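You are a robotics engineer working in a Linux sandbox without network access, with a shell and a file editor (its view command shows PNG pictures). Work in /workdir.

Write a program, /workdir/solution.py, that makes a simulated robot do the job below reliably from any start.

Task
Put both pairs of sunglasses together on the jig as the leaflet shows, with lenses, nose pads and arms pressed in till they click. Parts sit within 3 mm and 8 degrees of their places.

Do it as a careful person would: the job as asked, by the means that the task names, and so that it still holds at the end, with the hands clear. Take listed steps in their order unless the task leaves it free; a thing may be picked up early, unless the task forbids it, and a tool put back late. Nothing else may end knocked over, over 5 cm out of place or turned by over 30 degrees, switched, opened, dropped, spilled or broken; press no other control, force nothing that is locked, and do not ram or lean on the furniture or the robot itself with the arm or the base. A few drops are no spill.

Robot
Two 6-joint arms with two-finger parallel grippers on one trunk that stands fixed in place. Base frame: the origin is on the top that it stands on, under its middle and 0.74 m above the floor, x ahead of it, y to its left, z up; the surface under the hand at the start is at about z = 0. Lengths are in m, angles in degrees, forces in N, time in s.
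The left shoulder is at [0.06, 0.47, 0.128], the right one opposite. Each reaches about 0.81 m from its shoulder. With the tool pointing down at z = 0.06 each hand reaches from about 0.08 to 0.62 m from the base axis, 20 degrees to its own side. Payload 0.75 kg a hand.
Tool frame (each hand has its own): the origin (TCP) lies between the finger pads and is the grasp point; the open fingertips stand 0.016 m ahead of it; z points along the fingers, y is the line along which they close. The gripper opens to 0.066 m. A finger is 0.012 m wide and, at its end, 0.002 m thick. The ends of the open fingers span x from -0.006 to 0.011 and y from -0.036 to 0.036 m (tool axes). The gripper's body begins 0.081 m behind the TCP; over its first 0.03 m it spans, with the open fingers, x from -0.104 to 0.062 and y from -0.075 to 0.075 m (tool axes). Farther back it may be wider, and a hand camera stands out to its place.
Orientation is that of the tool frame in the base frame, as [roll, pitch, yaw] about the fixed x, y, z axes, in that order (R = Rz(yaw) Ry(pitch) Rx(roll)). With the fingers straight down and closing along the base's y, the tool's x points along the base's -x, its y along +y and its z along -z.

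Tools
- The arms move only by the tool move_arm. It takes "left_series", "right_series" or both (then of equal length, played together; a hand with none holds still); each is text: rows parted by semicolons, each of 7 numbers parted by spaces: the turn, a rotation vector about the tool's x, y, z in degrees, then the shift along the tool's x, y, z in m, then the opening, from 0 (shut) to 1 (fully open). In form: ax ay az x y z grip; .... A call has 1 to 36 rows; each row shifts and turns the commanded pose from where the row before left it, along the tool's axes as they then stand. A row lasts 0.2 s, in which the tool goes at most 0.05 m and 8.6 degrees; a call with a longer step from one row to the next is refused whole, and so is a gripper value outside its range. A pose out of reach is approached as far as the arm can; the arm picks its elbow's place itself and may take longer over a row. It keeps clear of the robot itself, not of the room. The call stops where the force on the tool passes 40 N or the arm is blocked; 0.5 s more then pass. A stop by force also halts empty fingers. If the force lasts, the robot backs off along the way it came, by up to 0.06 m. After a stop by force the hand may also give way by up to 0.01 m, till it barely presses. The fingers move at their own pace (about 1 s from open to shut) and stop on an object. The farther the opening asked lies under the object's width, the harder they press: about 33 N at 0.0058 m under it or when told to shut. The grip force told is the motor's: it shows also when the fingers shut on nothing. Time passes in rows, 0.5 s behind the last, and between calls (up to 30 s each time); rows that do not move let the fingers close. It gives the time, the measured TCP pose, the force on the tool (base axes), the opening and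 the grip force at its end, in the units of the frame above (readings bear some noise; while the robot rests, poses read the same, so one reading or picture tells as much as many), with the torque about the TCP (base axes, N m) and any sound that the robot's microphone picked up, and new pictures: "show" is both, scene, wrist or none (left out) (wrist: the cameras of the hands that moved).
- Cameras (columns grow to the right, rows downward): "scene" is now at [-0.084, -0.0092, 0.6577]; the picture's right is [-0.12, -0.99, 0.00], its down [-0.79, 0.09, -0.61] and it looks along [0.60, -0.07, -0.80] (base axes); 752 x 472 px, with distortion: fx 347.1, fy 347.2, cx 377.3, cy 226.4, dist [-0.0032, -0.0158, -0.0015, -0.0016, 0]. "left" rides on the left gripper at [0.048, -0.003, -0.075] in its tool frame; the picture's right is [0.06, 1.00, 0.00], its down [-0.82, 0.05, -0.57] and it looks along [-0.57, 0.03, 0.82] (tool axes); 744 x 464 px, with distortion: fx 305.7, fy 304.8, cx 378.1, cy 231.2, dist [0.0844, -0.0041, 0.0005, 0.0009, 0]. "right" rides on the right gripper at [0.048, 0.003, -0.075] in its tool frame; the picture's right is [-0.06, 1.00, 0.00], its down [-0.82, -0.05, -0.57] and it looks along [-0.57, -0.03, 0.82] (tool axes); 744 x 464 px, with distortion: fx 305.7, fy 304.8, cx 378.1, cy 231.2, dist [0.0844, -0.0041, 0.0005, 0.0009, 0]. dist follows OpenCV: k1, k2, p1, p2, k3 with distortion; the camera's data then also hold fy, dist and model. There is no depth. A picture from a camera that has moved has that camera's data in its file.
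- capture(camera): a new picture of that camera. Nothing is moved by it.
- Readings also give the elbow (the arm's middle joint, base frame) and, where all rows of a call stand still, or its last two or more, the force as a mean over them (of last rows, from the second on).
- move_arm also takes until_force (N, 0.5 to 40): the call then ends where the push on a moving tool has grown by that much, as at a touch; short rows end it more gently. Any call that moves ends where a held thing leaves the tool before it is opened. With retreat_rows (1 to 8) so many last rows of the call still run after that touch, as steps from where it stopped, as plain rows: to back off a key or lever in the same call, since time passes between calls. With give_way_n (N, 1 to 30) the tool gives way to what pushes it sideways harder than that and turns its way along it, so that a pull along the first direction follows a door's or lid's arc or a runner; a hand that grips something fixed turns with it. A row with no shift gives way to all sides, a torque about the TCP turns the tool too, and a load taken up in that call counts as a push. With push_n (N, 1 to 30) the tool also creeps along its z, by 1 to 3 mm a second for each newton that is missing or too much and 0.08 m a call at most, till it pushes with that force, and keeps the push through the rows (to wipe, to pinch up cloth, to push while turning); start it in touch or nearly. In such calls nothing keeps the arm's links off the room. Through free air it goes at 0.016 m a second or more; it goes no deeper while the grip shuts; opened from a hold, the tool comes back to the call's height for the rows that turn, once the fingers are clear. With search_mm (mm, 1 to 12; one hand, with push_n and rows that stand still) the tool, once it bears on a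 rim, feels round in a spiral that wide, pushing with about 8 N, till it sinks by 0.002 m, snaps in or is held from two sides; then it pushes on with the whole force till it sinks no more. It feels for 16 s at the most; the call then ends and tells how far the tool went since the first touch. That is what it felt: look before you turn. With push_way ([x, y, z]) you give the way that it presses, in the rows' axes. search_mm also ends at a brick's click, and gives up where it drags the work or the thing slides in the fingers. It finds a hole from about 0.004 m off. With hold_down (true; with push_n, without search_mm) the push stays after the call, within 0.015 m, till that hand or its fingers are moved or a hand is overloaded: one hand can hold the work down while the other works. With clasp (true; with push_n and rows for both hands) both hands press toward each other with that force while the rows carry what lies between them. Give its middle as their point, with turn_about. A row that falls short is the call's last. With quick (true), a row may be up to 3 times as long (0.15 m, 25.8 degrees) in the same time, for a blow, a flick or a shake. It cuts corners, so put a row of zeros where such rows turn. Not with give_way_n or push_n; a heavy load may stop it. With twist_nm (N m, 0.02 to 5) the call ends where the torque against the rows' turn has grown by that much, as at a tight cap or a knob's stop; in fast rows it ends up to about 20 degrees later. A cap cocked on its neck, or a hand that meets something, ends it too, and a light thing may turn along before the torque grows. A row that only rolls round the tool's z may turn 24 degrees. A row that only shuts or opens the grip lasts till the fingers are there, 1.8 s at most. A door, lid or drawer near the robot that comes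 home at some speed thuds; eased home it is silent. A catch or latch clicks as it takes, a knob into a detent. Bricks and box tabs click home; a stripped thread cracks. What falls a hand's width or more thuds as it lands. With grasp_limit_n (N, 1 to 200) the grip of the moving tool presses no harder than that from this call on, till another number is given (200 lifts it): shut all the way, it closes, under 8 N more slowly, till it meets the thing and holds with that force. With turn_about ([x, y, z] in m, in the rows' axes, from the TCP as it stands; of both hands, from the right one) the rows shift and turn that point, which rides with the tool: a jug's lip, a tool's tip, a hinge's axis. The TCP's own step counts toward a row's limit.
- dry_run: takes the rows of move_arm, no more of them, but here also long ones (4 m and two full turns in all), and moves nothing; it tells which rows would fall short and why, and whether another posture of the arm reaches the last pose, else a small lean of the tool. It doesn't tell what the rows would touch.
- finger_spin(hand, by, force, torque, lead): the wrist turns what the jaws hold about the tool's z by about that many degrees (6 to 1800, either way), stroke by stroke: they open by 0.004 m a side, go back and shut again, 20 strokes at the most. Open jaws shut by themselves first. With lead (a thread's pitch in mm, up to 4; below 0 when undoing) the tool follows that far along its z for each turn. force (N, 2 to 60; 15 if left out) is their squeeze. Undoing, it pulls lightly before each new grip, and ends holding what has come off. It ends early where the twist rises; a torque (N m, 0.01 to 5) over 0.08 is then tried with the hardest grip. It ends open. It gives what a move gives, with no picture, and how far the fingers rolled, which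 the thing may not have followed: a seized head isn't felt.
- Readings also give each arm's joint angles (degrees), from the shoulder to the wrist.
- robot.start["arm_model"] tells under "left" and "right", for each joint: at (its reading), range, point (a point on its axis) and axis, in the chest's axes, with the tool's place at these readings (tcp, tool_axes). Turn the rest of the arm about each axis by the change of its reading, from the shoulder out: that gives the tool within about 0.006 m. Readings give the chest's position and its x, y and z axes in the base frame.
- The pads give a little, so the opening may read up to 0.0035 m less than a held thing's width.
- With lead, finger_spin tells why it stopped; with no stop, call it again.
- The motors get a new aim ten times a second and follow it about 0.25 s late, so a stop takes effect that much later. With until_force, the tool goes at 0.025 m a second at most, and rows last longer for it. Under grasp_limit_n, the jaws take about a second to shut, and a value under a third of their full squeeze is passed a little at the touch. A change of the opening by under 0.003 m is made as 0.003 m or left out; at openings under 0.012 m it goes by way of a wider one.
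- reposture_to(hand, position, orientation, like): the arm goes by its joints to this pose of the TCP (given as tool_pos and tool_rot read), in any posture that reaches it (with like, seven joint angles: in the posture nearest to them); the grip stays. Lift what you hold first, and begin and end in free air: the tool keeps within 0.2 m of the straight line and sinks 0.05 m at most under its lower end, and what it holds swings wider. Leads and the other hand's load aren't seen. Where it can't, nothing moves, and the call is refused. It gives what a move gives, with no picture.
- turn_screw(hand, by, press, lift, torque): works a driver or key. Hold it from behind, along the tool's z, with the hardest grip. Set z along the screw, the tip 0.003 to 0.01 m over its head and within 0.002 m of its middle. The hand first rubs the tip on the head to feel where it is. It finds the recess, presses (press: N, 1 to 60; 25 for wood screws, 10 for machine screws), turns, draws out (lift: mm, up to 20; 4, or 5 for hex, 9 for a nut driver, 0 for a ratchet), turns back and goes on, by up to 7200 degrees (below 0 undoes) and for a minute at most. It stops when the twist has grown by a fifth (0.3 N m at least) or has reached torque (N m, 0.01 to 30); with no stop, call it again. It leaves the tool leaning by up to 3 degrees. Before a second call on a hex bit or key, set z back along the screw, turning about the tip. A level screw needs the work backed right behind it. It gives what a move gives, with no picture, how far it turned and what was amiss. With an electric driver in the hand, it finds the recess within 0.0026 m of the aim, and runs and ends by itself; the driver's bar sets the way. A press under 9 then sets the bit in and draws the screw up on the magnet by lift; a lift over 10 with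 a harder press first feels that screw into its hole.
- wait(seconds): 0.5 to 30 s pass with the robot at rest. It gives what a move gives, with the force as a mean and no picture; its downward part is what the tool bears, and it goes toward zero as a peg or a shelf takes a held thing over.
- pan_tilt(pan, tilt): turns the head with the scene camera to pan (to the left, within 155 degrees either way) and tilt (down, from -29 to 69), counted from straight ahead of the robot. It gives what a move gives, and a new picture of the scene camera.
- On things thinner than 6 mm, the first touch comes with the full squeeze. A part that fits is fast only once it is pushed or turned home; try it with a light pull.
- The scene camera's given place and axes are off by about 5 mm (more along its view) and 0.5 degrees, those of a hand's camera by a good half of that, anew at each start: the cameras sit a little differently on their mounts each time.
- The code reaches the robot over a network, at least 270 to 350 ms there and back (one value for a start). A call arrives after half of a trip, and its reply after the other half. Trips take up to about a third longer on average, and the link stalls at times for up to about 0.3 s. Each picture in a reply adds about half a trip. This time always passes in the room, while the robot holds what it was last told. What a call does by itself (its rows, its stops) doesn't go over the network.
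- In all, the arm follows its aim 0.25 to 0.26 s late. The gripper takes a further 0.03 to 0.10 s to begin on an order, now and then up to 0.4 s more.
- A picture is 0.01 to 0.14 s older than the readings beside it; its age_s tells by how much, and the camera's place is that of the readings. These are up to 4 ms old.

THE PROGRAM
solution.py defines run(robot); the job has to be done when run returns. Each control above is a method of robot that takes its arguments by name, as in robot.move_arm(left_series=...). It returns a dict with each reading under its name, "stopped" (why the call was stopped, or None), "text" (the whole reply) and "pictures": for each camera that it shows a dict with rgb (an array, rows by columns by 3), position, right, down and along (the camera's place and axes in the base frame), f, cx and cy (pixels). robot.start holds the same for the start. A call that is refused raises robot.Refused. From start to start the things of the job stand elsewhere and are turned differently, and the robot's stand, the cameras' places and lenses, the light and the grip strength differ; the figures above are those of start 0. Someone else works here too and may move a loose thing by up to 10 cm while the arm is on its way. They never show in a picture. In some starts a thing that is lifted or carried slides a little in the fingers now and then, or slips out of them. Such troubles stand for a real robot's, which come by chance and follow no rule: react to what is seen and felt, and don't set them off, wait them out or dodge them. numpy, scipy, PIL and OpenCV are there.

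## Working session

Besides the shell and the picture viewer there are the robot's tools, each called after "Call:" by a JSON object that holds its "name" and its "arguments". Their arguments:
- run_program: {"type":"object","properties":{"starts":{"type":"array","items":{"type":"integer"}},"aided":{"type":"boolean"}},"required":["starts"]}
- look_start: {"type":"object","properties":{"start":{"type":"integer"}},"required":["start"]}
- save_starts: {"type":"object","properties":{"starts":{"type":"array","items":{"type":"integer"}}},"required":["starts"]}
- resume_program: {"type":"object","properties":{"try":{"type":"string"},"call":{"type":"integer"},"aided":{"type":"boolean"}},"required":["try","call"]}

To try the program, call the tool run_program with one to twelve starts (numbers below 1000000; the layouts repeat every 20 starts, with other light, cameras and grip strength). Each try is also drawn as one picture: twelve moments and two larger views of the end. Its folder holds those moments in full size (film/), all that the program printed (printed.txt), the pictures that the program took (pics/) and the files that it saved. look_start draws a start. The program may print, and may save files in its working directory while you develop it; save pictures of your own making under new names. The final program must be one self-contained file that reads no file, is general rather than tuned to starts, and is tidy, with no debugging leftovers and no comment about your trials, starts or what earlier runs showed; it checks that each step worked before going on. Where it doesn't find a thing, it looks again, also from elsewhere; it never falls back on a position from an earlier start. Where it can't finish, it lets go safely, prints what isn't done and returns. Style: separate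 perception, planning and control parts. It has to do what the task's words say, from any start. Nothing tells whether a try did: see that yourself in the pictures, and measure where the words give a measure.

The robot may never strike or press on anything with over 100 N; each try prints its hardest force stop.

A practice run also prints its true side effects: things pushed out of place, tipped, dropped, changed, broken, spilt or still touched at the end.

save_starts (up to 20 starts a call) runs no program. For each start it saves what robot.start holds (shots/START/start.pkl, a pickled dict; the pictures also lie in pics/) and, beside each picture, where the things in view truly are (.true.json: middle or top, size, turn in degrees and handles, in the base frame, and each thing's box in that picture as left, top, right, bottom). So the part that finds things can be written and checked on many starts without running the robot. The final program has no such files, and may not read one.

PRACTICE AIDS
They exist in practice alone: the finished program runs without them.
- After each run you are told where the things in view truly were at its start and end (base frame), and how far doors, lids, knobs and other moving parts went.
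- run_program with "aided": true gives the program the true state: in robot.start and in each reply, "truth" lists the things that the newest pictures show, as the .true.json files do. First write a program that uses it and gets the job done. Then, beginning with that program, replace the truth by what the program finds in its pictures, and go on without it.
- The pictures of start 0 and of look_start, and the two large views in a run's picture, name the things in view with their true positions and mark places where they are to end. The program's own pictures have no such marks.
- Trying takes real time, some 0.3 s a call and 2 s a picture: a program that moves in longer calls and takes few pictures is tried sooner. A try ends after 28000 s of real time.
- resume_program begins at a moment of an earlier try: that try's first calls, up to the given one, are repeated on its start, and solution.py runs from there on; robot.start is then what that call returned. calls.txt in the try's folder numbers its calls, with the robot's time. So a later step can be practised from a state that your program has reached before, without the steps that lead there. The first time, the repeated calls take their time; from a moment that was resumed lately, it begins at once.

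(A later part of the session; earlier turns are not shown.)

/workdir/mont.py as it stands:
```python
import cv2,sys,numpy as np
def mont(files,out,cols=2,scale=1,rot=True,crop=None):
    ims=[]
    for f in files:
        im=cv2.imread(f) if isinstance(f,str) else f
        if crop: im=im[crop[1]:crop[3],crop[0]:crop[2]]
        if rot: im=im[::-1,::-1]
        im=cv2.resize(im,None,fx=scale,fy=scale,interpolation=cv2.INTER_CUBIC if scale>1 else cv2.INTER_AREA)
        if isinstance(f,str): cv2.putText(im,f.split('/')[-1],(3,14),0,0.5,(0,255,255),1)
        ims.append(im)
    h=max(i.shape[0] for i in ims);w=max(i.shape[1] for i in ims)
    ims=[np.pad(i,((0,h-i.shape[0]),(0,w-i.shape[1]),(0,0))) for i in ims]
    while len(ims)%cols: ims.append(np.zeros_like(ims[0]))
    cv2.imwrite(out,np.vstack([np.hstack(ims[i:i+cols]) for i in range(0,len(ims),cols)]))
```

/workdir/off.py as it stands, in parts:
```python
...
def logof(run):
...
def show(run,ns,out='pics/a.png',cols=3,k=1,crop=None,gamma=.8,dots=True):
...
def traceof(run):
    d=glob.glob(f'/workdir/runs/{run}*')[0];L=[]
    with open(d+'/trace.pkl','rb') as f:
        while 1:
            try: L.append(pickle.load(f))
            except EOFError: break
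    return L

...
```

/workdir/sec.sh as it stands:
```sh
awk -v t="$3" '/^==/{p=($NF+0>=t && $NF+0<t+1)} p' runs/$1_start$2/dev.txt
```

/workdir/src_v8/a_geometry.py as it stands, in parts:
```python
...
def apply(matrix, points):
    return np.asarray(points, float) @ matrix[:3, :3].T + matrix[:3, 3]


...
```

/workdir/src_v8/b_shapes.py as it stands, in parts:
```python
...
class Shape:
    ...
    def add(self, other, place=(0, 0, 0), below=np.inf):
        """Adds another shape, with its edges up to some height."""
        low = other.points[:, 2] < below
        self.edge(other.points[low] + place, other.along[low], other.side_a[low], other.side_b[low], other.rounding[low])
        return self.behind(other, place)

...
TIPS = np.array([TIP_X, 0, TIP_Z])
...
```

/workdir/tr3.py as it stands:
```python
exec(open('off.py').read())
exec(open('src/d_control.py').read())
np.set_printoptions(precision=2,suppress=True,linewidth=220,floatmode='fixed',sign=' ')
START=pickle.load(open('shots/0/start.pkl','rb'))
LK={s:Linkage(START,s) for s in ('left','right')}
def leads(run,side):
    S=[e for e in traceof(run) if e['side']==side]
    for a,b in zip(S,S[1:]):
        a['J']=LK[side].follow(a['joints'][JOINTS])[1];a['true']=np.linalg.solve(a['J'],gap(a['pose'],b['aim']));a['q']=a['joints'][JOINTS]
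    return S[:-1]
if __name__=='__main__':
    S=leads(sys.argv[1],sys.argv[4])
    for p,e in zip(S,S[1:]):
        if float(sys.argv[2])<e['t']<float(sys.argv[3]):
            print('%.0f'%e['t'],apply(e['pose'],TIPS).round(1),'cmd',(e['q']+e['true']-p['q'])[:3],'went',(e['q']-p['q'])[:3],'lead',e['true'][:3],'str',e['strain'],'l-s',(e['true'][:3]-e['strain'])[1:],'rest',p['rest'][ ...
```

```bash
cd /workdir && sh sec.sh 049 124 1350 | cut -c1-150 | tail -42; sh sec.sh 049 139 1090 | cut -c1-150 | tail -12; python -c "
exec(open('off.py').read())
L=logof('049_start124')
seen=set()
for e in L[-40:]:
    if e['n'] not in seen: seen.add(e['n']);print(e['n'],e['time'],[(t['centre'],t['yaw'],t['tilt']) for t in e['truth'] if 'coral sunglasses front' in t['name']])
L=logof('049_start139')
n=[e['n'] for e in L if e['name']=='loose'];print(n)
show('049_start139',[n[-1]-1,n[-1]],'pics/a.png',cols=2,k=1)
print([t for t in [e for e in L if e['n']==n[-1]][0]['truth'] if 'blue' in t['name']])
"
```

```text
   settle 0 0s [-0.4  -0.51] 1.73 [0.28 0.48 0.87] [-0.29 -0.41] low 2.0 elbow 140.9
  129 board  0.95 165 [ 0.74  0.29  0.56  0.1  -0.02  0.1 ]
  129 part   0.86 105 [ 0.12 -0.01 -0.07 -0.14  0.12 -0.79]
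   settle 1 6s [-0.41 -0.22] 0.04 [ 0.09 -0.23  0.01] [-0.39 -0.35] low 0.5 elbow 140.9
   grip 4.0 [-0.64  1.14  0.28 -0.12  0.13 -0.03] [ 0.23 -0.89 -0.24  0.16 -0.   -0.26]
   slide [ 0.54 -0.72  0.94] [-0.37  0.5   0.3 ]
   slide [ 1.65 -0.45 -0.38] [ 0.17 -0.08 -0.1 ]
  130 held   0.94 141 [-0.54  0.66 -0.18  0.74  0.49 -0.05]
  130 rack   0.52  74 [ 3.06  5.1  42.39  4.95 -5.56 -0.2 ]
   -> held 1387.7
  131 held   0.77 117 [-0.05 -0.04 -0.05  0.18  0.13  0.12]
  131 jig    0.65 680 [10.86 -2.23  2.24  0.05 -0.18 -1.13]
  131 front  0.76 513 [ 0.   -0.05  0.1  -0.02 -0.16 -0.05]
   slide [-0.35  0.78 -1.28] [-0.25 -0.17  0.02]
  132 held   0.80 122 [-0.14  0.12 -0.06  0.31  0.23 -0.03]
  132 jig    0.75 421 [-1.01  1.13 -3.03 -0.4   0.11 -0.07]
  132 front  0.79 384 [-0.07 -0.11  0.16 -0.1  -0.06 -0.05]
   slide [-1.2   1.33 -0.49] [-0.43 -0.13 -0.06]
  133 held   0.78 121 [-0.09  0.18 -0.09  0.35  0.22 -0.13]
  133 jig    0.79 214 [-1.44  0.83 -0.41  0.06  0.38  0.02]
  133 front  0.85 194 [ 0.01  0.01  0.04 -0.01 -0.03 -0.1 ]
   slide [0.03 1.52 0.37] [-0.31  0.09  0.1 ]
   settle 2 3s [-0.12 -0.73] 1.46 [-0.23 -0.02  0.25] [-0.24 -0.51] low 1.0 elbow 134.4
  134 held   0.71 109 [-0.1   0.14 -0.09  0.34  0.23  0.01]
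  134 jig    0.79 256 [-0.15  0.16 -0.24 -0.05  0.18  0.11]
  134 front  0.81 222 [-0.05 -0.02  0.09 -0.04  0.03 -0.15]
  134 socket 0.85  44 [-0.37  0.01 -0.05  0.   -0.    0.  ]
   miss [-0.32 -0.25] 1.51
   sink [ 6.41  4.71  2.53  2.22  0.54 -1.54]
   off [-0.55 -1.48  1.73]
   push 4 [-0.64 -1.6   0.95] [-0.19 -0.6   2.94]
   push 8 [-0.59 -1.62  0.79] [-0.34 -0.57  7.91]
   push 12 [-0.7  -1.52  0.69] [-0.49 -2.    9.02]
   push 16 [-0.7  -1.31  0.69] [-0.28 -1.59  8.67]
   push 20 [-0.84 -1.43  0.48] [ 0.12 -1.11 10.64]
!! 1431.2 None ['heard: snap']
   push 24 [-0.8  -0.99  0.27] [-0.15 -0.18 13.56]
   slide [2.07 3.72 2.43] [-0.33  0.61 -0.6 ]
   -> mounted 1437.8
  jig 0.76 [199.07 -92.15  10.16  -0.81  -1.29  -0.34]
inspect tortoiseshell 0.85 618 [-0.44  0.33  0.03  0.74  1.28  0.46]
inspect coral 0.82 640 [-0.18  0.06  0.02  0.71  1.25 -2.05]
   slide [-0.88  0.53  0.11] [-0.12  0.08  0.02]
  104 held   1.00  62 [-0.13 -0.    0.24 -0.25  0.28 -0.  ]
   slide [-0.15  1.3  -2.07] [ 0.04 -0.19  0.26]
   -> held 1125.8
!! 1133.3 stopped in row 26 (right hand): the held thing left the tool; the commanded pose is now the measured one ['heard: thud']
coral lens: stopped in row 26 (right hand): the held thing left the tool; the commanded pose is now the measured one
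   slide [-0.29 -0.28  2.49] [-0.21  0.35  0.18]
  105 spot   0.81  86 [  26.02   10.81 -201.86    3.38   19.19  -44.59]
  106 board  0.80 258 [ 4.51  0.86  1.92  0.95 -1.31  0.07]
  106 loose  0.78  80 [-1.24  0.43  1.23 -0.6   1.79  2.98]
   -> loose 1148.7
   slide [ 0.68  0.55 -0.81] [-0.2  0.2  0. ]
121 1307.5 [([0.2, -0.185, 0.036], -90.0, 0)]
122 1312.2 [([0.2, -0.185, 0.036], -90.0, 0)]
123 1316.9 [([0.2, -0.185, 0.036], -90.0, 0)]
124 1322.6 [([0.2, -0.185, 0.036], -90.0, 0)]
125 1333.0 [([0.2, -0.185, 0.036], -90.0, 0)]
126 1357.3 [([0.201, -0.185, 0.036], -91.0, 0)]
127 1361.1 [([0.201, -0.185, 0.036], -91.0, 0)]
128 1364.7 [([0.201, -0.185, 0.036], -91.0, 0)]
129 1370.4 [([0.201, -0.185, 0.036], -91.0, 0)]
130 1387.7 [([0.201, -0.185, 0.036], -91.0, 0)]
131 1393.9 [([0.201, -0.185, 0.036], -91.0, 0)]
132 1399.9 [([0.201, -0.185, 0.036], -91.0, 0)]
133 1404.4 [([0.201, -0.185, 0.036], -91.0, 0)]
134 1411.7 [([0.201, -0.185, 0.036], -91.0, 0)]
[12, 13, 14, 90, 91, 92, 93, 106, 108, 109]
[{'name': 'blue lens', 'centre': [0.301, -0.101, 0.034], 'size': [0.046, 0.046, 0.003], 'yaw': 31.0, 'tilt': 0, 'foot_top_z': [0.033, 0.036]}, {'name': 'blue lens', 'centre': [0.334, -0.327, 0.02], 'size': [0.046, 0.046, 0.003], 'yaw': 24.0, 'tilt': 156, 'foot_top_z': [0.008, 0.032]}]
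```

```bash
cd /workdir && python -c "
exec(open('off.py').read())
show('049_start139',[105,106],'pics/a.png',cols=2,k=1)
"; python tr3.py 049_start124 1410 1450 right | cut -c1-200; ls runs/049_start124/film | tail -3; grep -A8 "snap" runs/049_start124/dev.txt | grep -B1 -A2 "slide" | grep slide | xargs -d'\n'
```

```text
1410 [ 222.40 -254.00  104.70] cmd [-0.24 -1.01  0.08] went [ 0.00 -0.10  0.20] lead [-0.24 -0.91 -0.12] str [-0.03 -0.44  0.31] l-s [-0.46 -0.43] rest [-0.22 -0.51]
1412 [ 222.30 -254.20  104.60] cmd [-0.32 -0.88 -0.10] went [ 0.00  0.00  0.10] lead [-0.32 -0.88 -0.20] str [-0.02 -0.49  0.28] l-s [-0.39 -0.49] rest [-0.16 -0.54]
1414 [ 222.00 -254.60  102.90] cmd [ 0.01  0.22 -0.48] went [ 0.00  0.30  0.00] lead [ 0.01 -0.08 -0.48] str [ 0.00  0.26 -0.09] l-s [-0.35 -0.40] rest [-0.24 -0.51]
1416 [ 221.80 -254.80  100.70] cmd [ 0.04  0.31 -0.48] went [ 0.00  0.50  0.00] lead [ 0.04 -0.19 -0.48] str [ 0.01  0.23 -0.26] l-s [-0.42 -0.21] rest [-0.28 -0.50]
1418 [ 221.80 -254.20  100.40] cmd [-0.02  0.24 -0.37] went [ 0.00  0.10  0.00] lead [-0.02  0.14 -0.37] str [-0.08  0.28  0.16] l-s [-0.15 -0.53] rest [-0.29 -0.48]
1420 [ 221.90 -254.50   98.70] cmd [ 0.03  0.20 -0.43] went [ 0.00  0.30  0.00] lead [ 0.03 -0.10 -0.43] str [-0.08  0.18 -0.12] l-s [-0.28 -0.31] rest [-0.33 -0.41]
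1421 [ 221.90 -254.80   96.60] cmd [-0.04  0.37 -0.48] went [ 0.00  0.60 -0.10] lead [-0.04 -0.23 -0.38] str [ 0.08  0.08 -0.16] l-s [-0.31 -0.22] rest [-0.28 -0.44]
1423 [ 221.80 -254.60   95.80] cmd [-0.07  0.15 -0.16] went [ 0.00  0.20  0.00] lead [-0.07 -0.05 -0.16] str [-0.01  0.48  0.34] l-s [-0.53 -0.50] rest [-0.28 -0.40]
1424 [ 221.70 -254.20   95.60] cmd [ 0.02  0.36 -0.06] went [ 0.20  0.30 -0.10] lead [-0.18  0.06  0.04] str [-0.03  1.19  0.98] l-s [-1.13 -0.94] rest [-0.29 -0.36]
1426 [ 221.60 -254.10   95.50] cmd [-0.04  0.21 -0.04] went [ 0.00  0.00  0.00] lead [-0.04  0.21 -0.04] str [ 0.00  1.48  1.02] l-s [-1.27 -1.05] rest [-0.35 -0.39]
1428 [ 221.60 -254.00   95.50] cmd [-0.00  0.25 -0.03] went [ 0.00  0.00  0.00] lead [-0.00  0.25 -0.03] str [ 0.02  1.39  1.01] l-s [-1.14 -1.04] rest [-0.55 -0.53]
1430 [ 221.60 -254.10   95.30] cmd [ 0.08  0.19  0.13] went [ 0.00  0.00  0.00] lead [ 0.08  0.19  0.13] str [ 0.07  1.62  1.30] l-s [-1.43 -1.17] rest [-0.73 -0.66]
1431 [ 221.80 -253.90   95.10] cmd [ 0.02  0.46  0.21] went [-0.10  0.00  0.00] lead [ 0.12  0.46  0.21] str [-0.02  1.96  1.75] l-s [-1.50 -1.54] rest [-0.83 -0.76]
1432 [ 221.80 -253.80   95.50] cmd [-0.06 -0.78 -0.74] went [-0.20 -0.10  0.00] lead [ 0.14 -0.68 -0.74] str [ 0.11 -0.19 -0.36] l-s [-0.49 -0.38] rest [-0.83 -0.76]
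1434 [ 222.10 -254.10   96.00] cmd [ 0.15 -0.72 -0.77] went [ 0.10  0.00 -0.10] lead [ 0.05 -0.72 -0.67] str [ 0.11 -0.26 -0.44] l-s [-0.46 -0.23] rest [-0.83 -0.76]
1438 [ 174.80 -241.10  184.90] cmd [ 12.02  -6.61 -13.72] went [ 11.90  -5.80 -12.80] lead [ 0.12 -0.81 -0.92] str [ 0.25 -0.62 -0.60] l-s [-0.20 -0.32] rest [-0.74 -0.66]
09_1024s.png
10_1260s.png
11_1442s.png
   slide [ 0.49 -0.85  3.9 ] [ 0.11  0.09 -0.02]    slide [ 1.64 -2.32  0.22] [ 0.54  0.39 -0.15]    slide [ 1.6  -0.55  2.79] [0.18 0.08 0.19]    slide [ 0.38  0.34 -0.31] [ 0.16 -0.12  0.04]    slide [ 1.61 -1.56  1.99] [-0.05  0.41 -0.15]    slide [-1.04  1.22  1.04] [-0.01  0.05 -0.3 ]    slide [-0.81 -2.42  1.99] [ 0.08  0.09 -0.03]    slide [-0.8   0.52  0.49] [ 0.26 -0.28 -0.09]    slide [ 0.29 -2.11  2.02] [-0.04  0.31  0.13]    slide [1.   1.95 3.84] [-0.29  0.11  0.21]    slide [ 0.88  0.34 -0.38] [0.04 0.09 0.08]    slide [0.96 1.15 1.65] [-0.32  0.37 -0.34]    slide [0.59 1.08 1.02] [-0.25  0.24 -0.22]    slide [0.36 1.2  1.49] [-0.08  0.2  -0.14]    slide [-0.07  0.95  2.29] [-0.04 -0.   -0.35]    slide [ 0.8   2.1  -0.13] [ 0.26  0.2  -0.05]    slide [-0.63 -0.31  2.14] [-0.05 -0.   -0.09]    slide [2.07 3.72 2.43] [-0.33  0.61 -0.6 ]
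```

View /workdir/runs/049_start124/film.png

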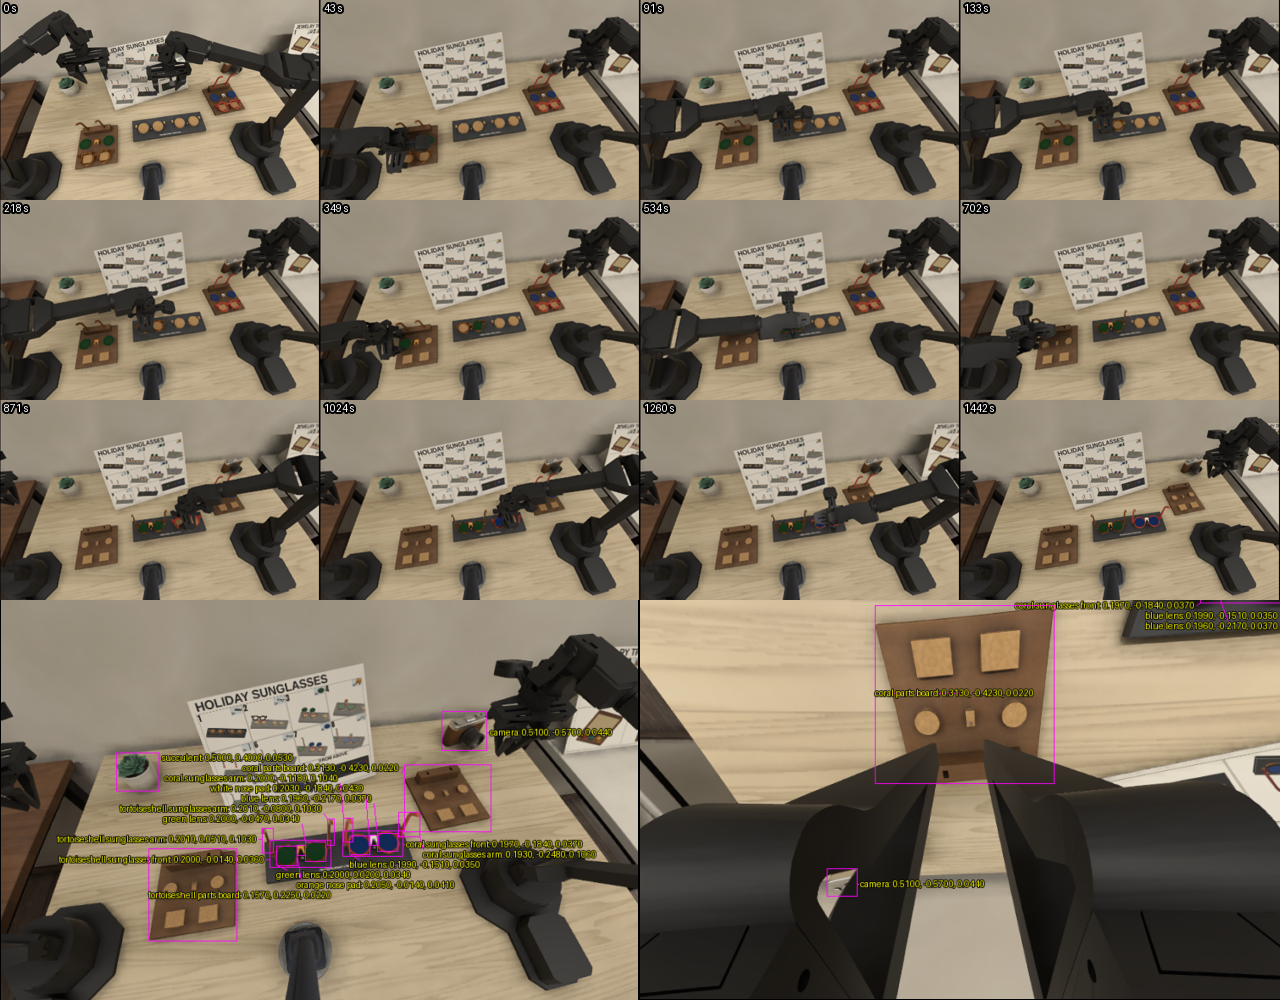

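View /workdir/pics/a.png

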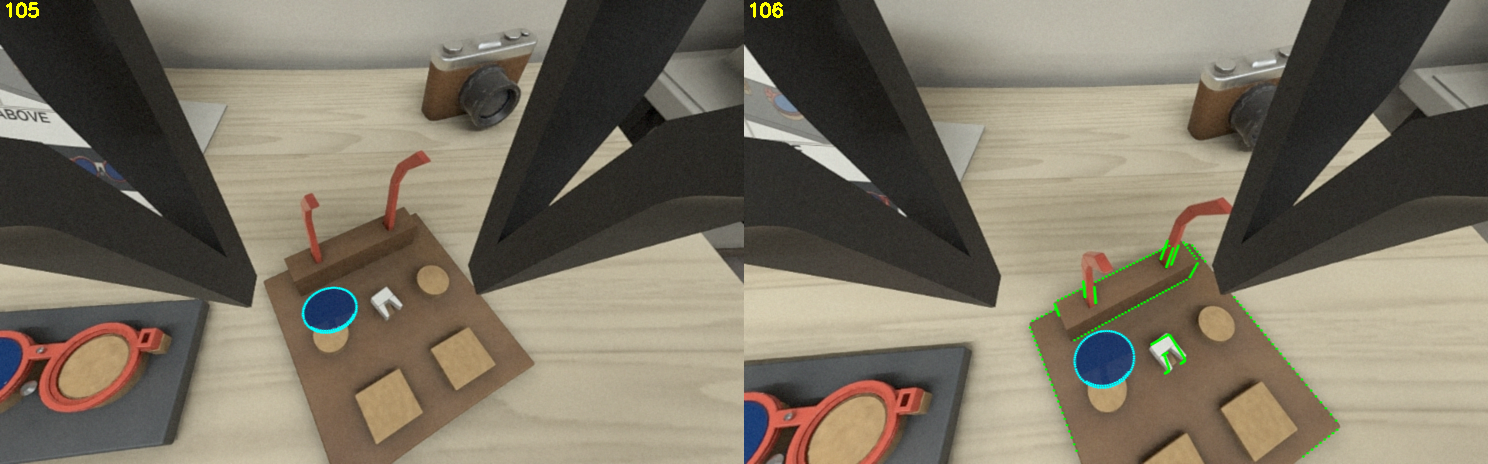

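```bash
cd /workdir && python -c "
exec(open('off.py').read())
for run,t,name in (('040_start102',855.8,'coral sunglasses front'),('040_start104',788.5,'coral sunglasses front'),('040_start108',66.3,'tortoiseshell sunglasses front'),('048_start139',1092.9,'coral sunglasses front'),('044_start108',1053.8,'blue lens'),('047_start113',861.5,'blue lens'),('049_start124',915.9,'blue lens'),('049_start139',974.2,'blue lens')):
    L=logof(run);T=traceof(run)
    e=[e for e in T if abs(e['t']-t)<.06][0];p=[e for e in T if e['t']<t-.06 and e['side']==T[[abs(x['t']-t)<.06 for x in T].index(True)]['side']][-1]
    print(run,'from',apply(p['pose'],TIPS).round(),'at',apply(e['pose'],TIPS).round(),'%.1fs'%(t-p['t']))
    for e in [e for e in L if e['time']>t][:40]:
        x=[(t_['centre'],t_['yaw'],t_['tilt']) for t_ in e['truth'] or [] if name in t_['name']]
        if x: print('    ',e['time'],x);break
"; grep -B6 "^!!.*held thing" runs/040_start10[248]/dev.txt runs/048_start139/dev.txt | grep -v "settle\|slide" | cut -c1-140
```

```text
040_start102 from [ 248. -270.   31.] at [ 245. -274.   76.] 2.6s
     868.3 [([0.241, -0.307, 0.026], -99.0, 0)]
040_start104 from [ 255. -399.   76.] at [ 254. -394.   78.] 1.2s
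     800.7 [([0.265, -0.416, 0.026], -81.0, 0)]
040_start108 from [318. 237.  28.] at [318. 234.  72.] 2.7s
     78.4 [([0.338, 0.22, 0.026], -51.0, 0)]
048_start139 from [ 265. -375.   71.] at [ 220. -247.  123.] 2.9s
     1105.5 [([0.225, -0.258, 0.01], -74.0, 5)]
044_start108 from [ 313. -277.  172.] at [ 333. -227.  148.] 2.4s
     1073.8 [([0.351, -0.151, 0.034], 77.0, 0), ([0.326, -0.328, 0.008], -155.0, 162)]
047_start113 from [ 287. -286.   75.] at [347. -69.  88.] 7.5s
     874.5 [([0.353, -0.067, 0.038], 86.0, 10), ([0.26, -0.389, 0.023], -107.0, 0)]
049_start124 from [ 316. -370.   79.] at [ 239. -242.   88.] 6.1s
     926.7 [([0.264, -0.245, 0.012], 160.0, 28), ([0.324, -0.472, 0.023], -86.0, 0)]
049_start139 from [ 307. -320.   79.] at [ 296. -127.   87.] 8.0s
     986.4 [([0.295, -0.143, 0.039], 107.0, 8), ([0.355, -0.419, 0.023], -65.0, 0)]
runs/040_start102/dev.txt-   65 board  0.85 519 [-1.35 -0.22 -0.25  0.06  0.06  0.09]
runs/040_start102/dev.txt-   65 part   0.86 364 [-0.02 -0.06 -0.15 -0.14 -0.01 -0.02]
runs/040_start102/dev.txt-   grip 54.0 [-0.39  1.69 -0.19  0.27  0.19  0.49] [-0.22 -0.09  0.08  0.    0.    0.  ]
runs/040_start102/dev.txt-   66 held   0.92 377 [-0.63 -0.02  0.5  -0.04  0.26 -1.05]
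runs/040_start102/dev.txt:!! 855.8 stopped in row 4 (right hand): the held thing left the tool; the commanded pose is now the measured one [
--
runs/040_start104/dev.txt-   67 board  0.88 510 [ 0.88  0.85 -0.17 -0.02  0.08  0.12]
runs/040_start104/dev.txt-   67 part   0.88 363 [ 0.01 -0.02 -0.07 -0.08  0.05 -0.01]
runs/040_start104/dev.txt-   grip 54.1 [-1.23  0.59  0.25  0.39  0.03  0.77] [-1.   -0.02  0.04  0.08  0.01  0.3 ]
runs/040_start104/dev.txt-   68 held   0.88 358 [-0.23  0.19  0.29 -0.12  0.15 -0.32]
runs/040_start104/dev.txt-   -> held 787.3
runs/040_start104/dev.txt:!! 788.5 stopped in row 1 (right hand): the held thing left the tool; the commanded pose is now the measured one [
--
runs/040_start108/dev.txt-    5 board  0.87 466 [-0.32  0.49 -0.03 -0.04  0.12 -0.1 ]
runs/040_start108/dev.txt-    5 part   0.87 355 [ 0.04 -0.04 -0.11 -0.09  0.01 -0.03]
runs/040_start108/dev.txt-   grip 54.1 [ 0.53  0.87 -0.27  0.16  0.3  -0.29] [ 0.16  0.25 -0.29 -0.11 -0.    0.1 ]
runs/040_start108/dev.txt-    6 held   0.87 350 [-0.07  0.41  0.24 -0.45  0.14 -0.55]
runs/040_start108/dev.txt:!! 66.3 stopped in row 3 (left hand): the held thing left the tool; the commanded pose is now the measured one []
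--
runs/048_start139/dev.txt-   grip 44.2 [ 0.42  0.14 -0.54 -0.33 -0.06  0.51] [ 0.35 -0.14 -0.04 -0.    0.2   0.01]
runs/048_start139/dev.txt-   15 held   0.97  60 [-0.06  0.05  0.12 -0.24 -0.78 -0.  ]
runs/048_start139/dev.txt-   -> held 148.8
runs/048_start139/dev.txt:!! 154.8 stopped in row 22 (left hand): the held thing left the tool; the commanded pose is now the measured one [
--
runs/048_start139/dev.txt-   grip 54.1 [-0.56  0.3  -0.01 -0.19  0.1   0.51] [ 0.09  0.04  0.01 -0.01 -0.    0.1 ]
runs/048_start139/dev.txt-   86 held   0.86 353 [-0.04 -0.25 -0.05  0.02  0.3  -0.04]
runs/048_start139/dev.txt-   -> held 1090.0
runs/048_start139/dev.txt:!! 1092.9 stopped in row 7 (right hand): the held thing left the tool; the commanded pose is now the measured one 
```

```bash
cd /workdir; wc -l src/*.py; cat src/a_geometry.py src/b_shapes.py
```

```text
   94 src/a_geometry.py
  286 src/b_shapes.py
  218 src/c_perception.py
  283 src/d_control.py
   12 src/dev.py
   40 src/devrun.py
  196 src/e_planning.py
   20 src/exp.py
  695 src/f_job.py
 1844 total
"""Puts two pairs of sunglasses together on the jig, in the leaflet's order.

Lengths are in mm and angles in degrees, except in the calls to the robot. A pose is a 4 x 4 matrix.
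The parts of this file: geometry, shapes, perception, control, planning, the job.
"""
import contextlib
import itertools
import re

import cv2
import numpy as np
from scipy.spatial import ConvexHull
from scipy.spatial.transform import Rotation

# ======================================================================================================
# Geometry
# ======================================================================================================

UP = np.array([0.0, 0.0, 1.0])


def pose(axes=np.eye(3), place=(0, 0, 0)):
    matrix = np.eye(4)
    matrix[:3, :3], matrix[:3, 3] = axes, place
    return matrix


def shift(x=0.0, y=0.0, z=0.0):
    return pose(place=(x, y, z))


def turn(x=0.0, y=0.0, z=0.0):
    """The turn by a rotation vector."""
    return pose(Rotation.from_rotvec([x, y, z], degrees=True).as_matrix())


def step(six):
    """The pose that six numbers stand for: a shift, then a rotation vector."""
    return shift(*six[:3]) @ turn(*six[3:])


def six(matrix):
    return np.r_[matrix[:3, 3], Rotation.from_matrix(matrix[:3, :3]).as_rotvec(degrees=True)]


def inv(matrix):
    return pose(matrix[:3, :3].T, -matrix[:3, :3].T @ matrix[:3, 3])


def apply(matrix, points):
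    return np.asarray(points, float) @ matrix[:3, :3].T + matrix[:3, 3]


def unit(vectors):
    return vectors / np.maximum(np.linalg.norm(vectors, axis=-1, keepdims=True), 1e-12)


def gap(start, end):
    """The shift and the turn, in the outer frame's axes, that lead from one pose to another."""
    return six(pose(end[:3, :3] @ start[:3, :3].T, end[:3, 3] - start[:3, 3]))


def moved(start, by):
    """A pose shifted, and turned about its own origin, in the outer frame's axes."""
    return pose(turn(*by[3:])[:3, :3] @ start[:3, :3], start[:3, 3] + by[:3])


def distance(one, other):
    return np.linalg.norm(one[:3, 3] - other[:3, 3])


def heading(matrix):
    return np.degrees(np.arctan2(matrix[1, 0], matrix[0, 0]))


def tilt(matrix):
    return np.degrees(np.arccos(np.clip(matrix[2, 2], -1, 1)))


def fingers_down(yaw=0.0, pitch=0.0):
    """The tool pointing down, its camera facing along yaw; pitch leans the fingertips that way."""
    return turn(z=yaw) @ turn(y=180 - pitch)


def backed(tool, way):
    """The tool drawn back along its fingers."""
    return tool @ shift(z=-way)


def facing(tool):
    """The yaw of a tool that points down."""
    return np.degrees(np.arctan2(-tool[0, 1], tool[1, 1]))


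# ======================================================================================================
# Shapes: what the things look like. In each frame x points away from the robot, y left and z up.
# ======================================================================================================

HOLLOW = -1.0
COLOURS = {                 # the hue and how far it may differ, the least and the most saturation
    "tortoiseshell": (28, 18, 0.5, 1.0), "green": (130, 45, 0.15, 1.0), "orange": (32, 15, 0.62, 1.0),
    "coral": (5, 18, 0.4, 1.0), "blue": (220, 35, 0.15, 1.0), "white": (0, 180, 0.0, 0.33)}


class Shape:
    """Points on a thing's edges, and the upright prisms that can hide them."""

    def __init__(self):
        self.points, self.along, self.side_a, self.side_b, self.rounding = (np.zeros((0, 3)) for _ in range(5))
        self.prisms = []

    def edge(self, *values):
        """Adds points, the edge's direction, the normals of its two faces and its radius (below 0: a hollow edge)."""
        for name, value in zip(("points", "along", "side_a", "side_b", "rounding"), values):
            setattr(self, name, np.vstack([getattr(self, name), np.broadcast_to(value, values[0].shape)]))

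    def line(self, start, end, side_a, side_b, spacing=2.0, rounding=0.0):
        start, end = np.array(start, float), np.array(end, float)
        count = max(3, int(np.linalg.norm(end - start) / spacing))
        share = (np.arange(count)[:, None] + 1.0) / (count + 1)
        self.edge(start + share * (end - start), unit(end - start), side_a, side_b, rounding)

    def circle(self, x, y, z, radius, facing=1, outer=1, rounding=0.0, count=56):
        out = spokes(count)
        self.edge([x, y, z] + radius * out, np.cross(UP, out), outer * out, facing * UP, rounding)

    def outline(self, corners, z, facing=1, outer=1, spacing=2.0, rounding=0.0):
        """Level edges between corners that run counterclockwise."""
        for start, end in zip(corners[:-1], corners[1:]):
            out = np.cross(unit(np.r_[np.subtract(end, start), 0]), UP)
            self.line((*start, z), (*end, z), outer * out, facing * UP, spacing, rounding)

    def box(self, x, y, half_x, half_y, low, high, spacing=2.0, rounding=0.0, stands=True):
        corners = rectangle(x, y, half_x, half_y)
        self.outline(corners, high, spacing=spacing, rounding=rounding)
        self.outline(corners, low, 1 if stands else -1, spacing=spacing, rounding=HOLLOW if stands else rounding)
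        for cx, cy in corners[:4]:
            self.line((cx, cy, low), (cx, cy, high), [np.sign(cx - x), 0, 0], [0, np.sign(cy - y), 0], spacing, rounding)
        self.block(x, y, half_x, half_y, low, high)

    def block(self, x, y, half_x, half_y, low, high):
        self.prisms.append(("block", np.array([x, y, low]), high - low, half_x, half_y))

    def ring(self, x, y, inner, outer, low, high):
        self.prisms.append(("ring", np.array([x, y, low]), high - low, inner, outer))

    def add(self, other, place=(0, 0, 0), below=np.inf):
        """Adds another shape, with its edges up to some height."""
        low = other.points[:, 2] < below
        self.edge(other.points[low] + place, other.along[low], other.side_a[low], other.side_b[low], other.rounding[low])
        return self.behind(other, place)

    def behind(self, other, place):
        """Lets another shape hide this one."""
        self.prisms += [(kind, foot + place, *size) for kind, foot, *size in other.prisms]
        return self

    def contour(self, eye):
        """Where the edges seem to lie from this place, which on a rounded one depends on the line of sight."""
        sight, both = unit(eye - self.points), self.side_a + self.side_b
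        grazing = unit(np.cross(self.along, sight))
        grazing *= np.sign((grazing * both).sum(1))[:, None]
        in_full_view = np.minimum((sight * self.side_a).sum(1), (sight * self.side_b).sum(1)) > 0
        return self.points + np.maximum(self.rounding, 0) * (np.where(in_full_view[:, None], unit(both), grazing) - both)

    def seen_from(self, eye):
        """Which edge points show clearly from this place."""
        sight = unit(eye - self.points)
        a, b = (sight * self.side_a).sum(1), (sight * self.side_b).sum(1)
        less, more = np.minimum(a, b), np.maximum(a, b)
        seen = np.where(self.rounding[:, 0] < 0, less > 0.15, (more > 0.01) & ((less <= 0.01) | (less > 0.3)))
        rise = np.where(np.abs(sight[:, 2]) < 1e-3, 1e-3, sight[:, 2])
        for kind, foot, height, u, v in self.prisms:
            levels = foot[2] + np.linspace(0.1, height - 0.1, int(np.clip(height / 1.5, 3, 12)))
            reach = (levels[:, None] - self.points[:, 2]) / rise
            x = self.points[:, 0] + reach * sight[:, 0] - foot[0]
            y = self.points[:, 1] + reach * sight[:, 1] - foot[1]
            if kind == "ring":
                inside = (x * x + y * y < (v - 0.2) ** 2) & (np.hypot(x, y) > u + 0.2)
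            else:
                inside = (np.abs(x) < u - 0.2) & (np.abs(y) < v - 0.2)
            seen &= ~(inside & (reach > 0.3)).any(0)
        return seen

    def tops(self):
        """Points that show the thing's colour from above."""
        return np.vstack([foot + height * UP + (kind == "ring") * (u + v) / 2 * spokes(12)
                          for kind, foot, height, u, v in self.prisms])

    def hulls(self):
        """Corner points of convex bodies that together cover the thing."""
        round_about, bodies = spokes(24), []
        for kind, foot, height, u, v in self.prisms:
            if kind == "block":
                bases = [np.c_[rectangle(0, 0, u, v), np.zeros(5)]]
            elif u < 0:
                bases = [v * round_about]
            else:
                bases = [np.vstack([r * round_about[[k - 2, k - 1, k]] for r in (u, v)]) for k in range(0, 24, 2)]
            bodies += [foot + np.vstack([base, base + height * UP]) for base in bases]
        return bodies

    def surface(self):
        """Points all over the thing."""
        points = [self.points[::2]]
        for kind, foot, height, u, v in self.prisms:
            grid = itertools.product(*(np.linspace(-half, half, int(abs(half) / 2) + 2) for half in (u, v)), [0])
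            points.append(foot + height * UP + (v * spokes(24) if kind == "ring" else list(grid)))
        return np.vstack(points)


def spokes(count):
    """Level directions all round."""
    angle = (np.arange(count) + 0.5) * 2 * np.pi / count
    return np.c_[np.cos(angle), np.sin(angle), 0 * angle]


def rectangle(x, y, half_x, half_y):
    return [(x + i * half_x, y + j * half_y) for i, j in ((-1, -1), (1, -1), (1, 1), (-1, 1), (-1, -1))]


RIM_Y, RIM_RADIUS, RIM_HEIGHT, LEDGE = 33.5, 27.52, 5.4, 2.5
SOCKET_X, SOCKET_Y, SOCKET_TOP = 13.05, 65.55, 10.55
PEG_X, BRIDGE_TOP = 11.0, 4.9
LENS_RADIUS, LENS_HEIGHT = 22.87, 3.0
PAD_HALF_WIDTH, PAD_HEIGHT = 8.55, 9.7
ARM_HALF_WIDTH, TENON = 2.5, 7.0
FRONT_ENDS = [(RIM_RADIUS, 0, 0), (-RIM_RADIUS, 0, 0), (0, RIM_Y + RIM_RADIUS, 0), (0, -RIM_Y - RIM_RADIUS, 0)]
NEST_Y, NEST_Z, RACK_TOP = 85.0, 30.0, 43.5


def socket_shape():
    """The origin is where the tip of an arm's tenon is to be."""
    shape = Shape()
    shape.box(0, 0, 6.3, 4.82, TENON - SOCKET_TOP, TENON, 1.3, 0.27, stands=False)
    shape.outline(rectangle(0, 0, 3.56, 2.06), TENON + 0.01, outer=-1, spacing=1.1)
    return shape


def front_shape():
    """The origin lies between the rims' middles, at their underside."""
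    shape = Shape()
    for side in (-1, 1):
        y = side * RIM_Y
        shape.circle(0, y, RIM_HEIGHT, RIM_RADIUS, rounding=0.25)
        shape.circle(0, y, 0, RIM_RADIUS, facing=-1, rounding=0.6)
        shape.circle(0, y, RIM_HEIGHT, 24.37, outer=-1)
        shape.circle(0, y, LEDGE + 0.1, 20.92, outer=-1)
        shape.ring(0, y, 24.37, RIM_RADIUS, 0, RIM_HEIGHT)
        shape.ring(0, y, 20.92, RIM_RADIUS, 0, LEDGE + 0.1)
        shape.add(socket_shape(), (SOCKET_X, side * SOCKET_Y, SOCKET_TOP - TENON))
        shape.block(SOCKET_X, side * 61, 6.25, 3, 0, RIM_HEIGHT)
    shape.outline([(15.7, -8), (15.7, 8)], BRIDGE_TOP, spacing=1.5, rounding=0.25)
    shape.outline([(6.6, 6), (6.6, -6)], BRIDGE_TOP, spacing=1.5, rounding=0.25)
    shape.block(PEG_X, 0, 4.5, 12, 0, BRIDGE_TOP)
    return shape


def lens_shape():
    """The origin is the middle of the underside."""
    shape = Shape()
    shape.circle(0, 0, LENS_HEIGHT, LENS_RADIUS, rounding=1.08, count=80)
    shape.circle(0, 0, 0, LENS_RADIUS, facing=-1, rounding=1.08, count=80)
    shape.ring(0, 0, -1, LENS_RADIUS - 0.3, 0, LENS_HEIGHT)
    return shape


def pad_shape():
    """The origin is the middle of the body's underside; the legs point toward the robot."""
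    shape, w, top, toward = Shape(), PAD_HALF_WIDTH, PAD_HEIGHT, [-1, 0, 0]
    shape.outline([(-15.9, -w), (4.7, -w), (4.7, w), (-15.9, w)], top, spacing=0.9, rounding=0.4)
    shape.line((-4.7, -2.8, 0), (-4.7, 2.8, 0), toward, -UP, 0.9, 0.4)
    shape.block(0, 0, 4.6, w - 0.1, 0.3, top - 0.4)
    for side in (-1, 1):
        shape.line((-4.7, side * 2.9, top), (-15.9, side * 5.7, top - 0.2), [-0.24, -0.97 * side, 0], UP, 0.9, 0.4)
        shape.line((-15.9, side * 5.7, 1.1), (-15.9, side * w, 1.1), toward, -UP, 0.7, 0.4)
        for y, out in ((5.7, -1), (w, 1)):
            shape.line((-15.9, side * y, 1.1), (-15.9, side * y, top), toward, [0, side * out, 0], 1.6, 0.4)
        shape.block(-10.2, side * 7.1, 5.6, 1.35, 1.5, top - 0.6)
    return shape


def arm_shape():
    """The origin is the tip of the tenon; the hook leans toward the robot."""
    shape, flat = Shape(), np.array([1, 0, 1])
    near = np.array([(-4.6, 2.65, TENON), (-3.3, 2.35, 95), (-10.8, 2.33, 115), (-27.5, 2.33, 138.4)])
    far = np.array([(4.6, 2.65, TENON), (3.3, 2.35, 95), (-3.2, 2.33, 115), (-18.5, 2.33, 139)])
    for corners, facing in ((near, -1), (far, 1)):
        for low, high in zip(corners[:-1], corners[1:]):
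            out = facing * unit(np.cross([0, 1, 0], (high - low) * flat))
            for side in (-1, 1):
                shape.line(low * [1, side, 1], high * [1, side, 1], out, [0, side, 0], 2.2, 0.2)
        shape.line(corners[0] * [1, -0.8, 1], corners[0] * [1, 0.8, 1], [facing, 0, 0], -UP, 0.25, 0.2)
        shape.line(corners[-1] * [1, -1, 1], corners[-1], out, UP, 0.5, 0.2)
    for notch in near[1:3]:
        shape.line(notch * [1, -0.7, 1], notch * [1, 0.7, 1], [-1, 0, 0], [-1, 0, 0], 0.2, HOLLOW)
    for side in (-1, 1):
        shape.line(near[-1] * [1, side, 1], far[-1] * [1, side, 1], UP, [0, side, 0], 1.3, 0.2)
        shape.line((-3.3, side * 1.8, 0.8), (-3.3, side * 1.8, 5.2), [-1, 0, 0], [0, side, 0], 0.7)
    shape.line((-3.3, -1.4, 0.8), (-3.3, 1.4, 0.8), [-1, 0, 0], -UP, 0.25)
    shape.block(0, 0, 3.3, ARM_HALF_WIDTH, TENON + 0.5, 95)
    shape.block(0, 0, 3.2, 1.7, 1.0, TENON + 0.5)
    return shape


def board_shape():
    """The origin is on the table under the board's middle."""
    shape = Shape()
    shape.box(0, 0, 85, 85, 0, 9.7, 4.1, 2.1)
    shape.box(65.2, 0, 12, 59.9, 9.7, RACK_TOP, 3.3, 0.3)
    for side in (-1, 1):
        shape.block(-55, side * RIM_Y, 16, 18, 9.7, 20)
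        shape.ring(8.1, side * 50, -1, 13, 9.7, 21.6)
    shape.block(13.1, 0, 5, 7, 9.7, 19.9)
    return shape


def jig_shape():
    """The origin is on the table under the jig's middle."""
    shape = Shape()
    shape.box(0, 0, 50, 170, 0, 18.2, 4.3, 2.5)
    for nest in (-NEST_Y, NEST_Y):
        for side in (-1, 1):
            y = nest + side * RIM_Y
            shape.circle(0, y, NEST_Z, 24.5)
            shape.circle(0, y, NEST_Z + 1.8, 19.9)
            shape.circle(0, y, 18.2, 24.5, rounding=HOLLOW)
            shape.ring(0, y, -1, 24.5, 18.2, NEST_Z)
            shape.ring(0, y, -1, 19.9, NEST_Z, NEST_Z + 1.8)
            shape.box(SOCKET_X, nest + side * SOCKET_Y, 5.75, 4.5, 18.2, NEST_Z - 0.1, rounding=0.2)
        shape.ring(-10, nest, -1, 4.5, 18.2, 35)
    return shape


TIP_Z = 15.5          # the fingertips, ahead of the TCP
TIP_X = 4.0           # the middle of their ends
TIPS = np.array([TIP_X, 0, TIP_Z])
PINCH = TIPS - [0, 0, 3]
TIP_FAR, TIP_NEAR = np.array([-1.0, -0.2, 15.1]), np.array([8.95, 0.1, 15.95])
FAR_EDGE, NEAR_EDGE = np.array([-0.366, 0.102, -1.0]), np.array([0.196, 0.454, -1.0])


def tips_at(x, y, z, yaw=0.0, pitch=0.0):
    """The tool's pose with its fingertips at this place."""
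    return shift(x, y, z) @ fingers_down(yaw, pitch) @ shift(*-TIPS)


def finger_outlines(opening):
    """Each finger's outline as its own camera sees it, in the tool frame, from the far root to the near one."""
    bend = TIP_NEAR + 36 * NEAR_EDGE
    line = np.array([TIP_FAR + 62 * FAR_EDGE, TIP_FAR, TIP_NEAR, bend, bend + [0, 90, 0]]) + [0, opening / 2, 0]
    return line, line * [1, -1, 1]


def fingers_shape(opening):
    shape = Shape()
    for root, far, near, bend, _ in finger_outlines(opening):
        for start, end, spacing in ((far, far + 0.6 * (root - far), 2.5), (far, near, 1), (near, bend, 2.5)):
            shape.line(start, end, [0.6, 0, -0.8], [-0.6, 0, 0.8], spacing)
    return shape


def finger_bodies(opening):
    """Convex bodies that together cover the fingers in their camera's picture."""
    return [body for root, far, near, bend, beyond in finger_outlines(opening)
            for body in (np.array([root, far, near, bend]), np.array([root, bend, beyond, root + beyond - bend]))]


def hand_boxes(opening):
    """Boxes that cover the hand, as rows of lowest and highest x, y and z in the tool frame."""
    boxes = [(-25, 25, -75, 75, -125, -81), (-104, -55, -25, 25, -140, -96), (-60, -25, -20, 20, -140, -110),
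             (25, 62, -13, 13, -88, -60), (-30, 30, -30, 30, -220, -110)]
    for up in range(6, 97, 6):
        far, near = TIP_FAR + up * FAR_EDGE, TIP_NEAR + up * NEAR_EDGE
        for side in (-1, 1):
            ys = sorted(side * (opening / 2 + np.array([0, min(near[1] + 2, 21)])))
            boxes.append((max(far[0], -24), min(near[0], 24), *ys, TIP_Z - up, TIP_Z - up + 6))
    return np.array(boxes, float)
```

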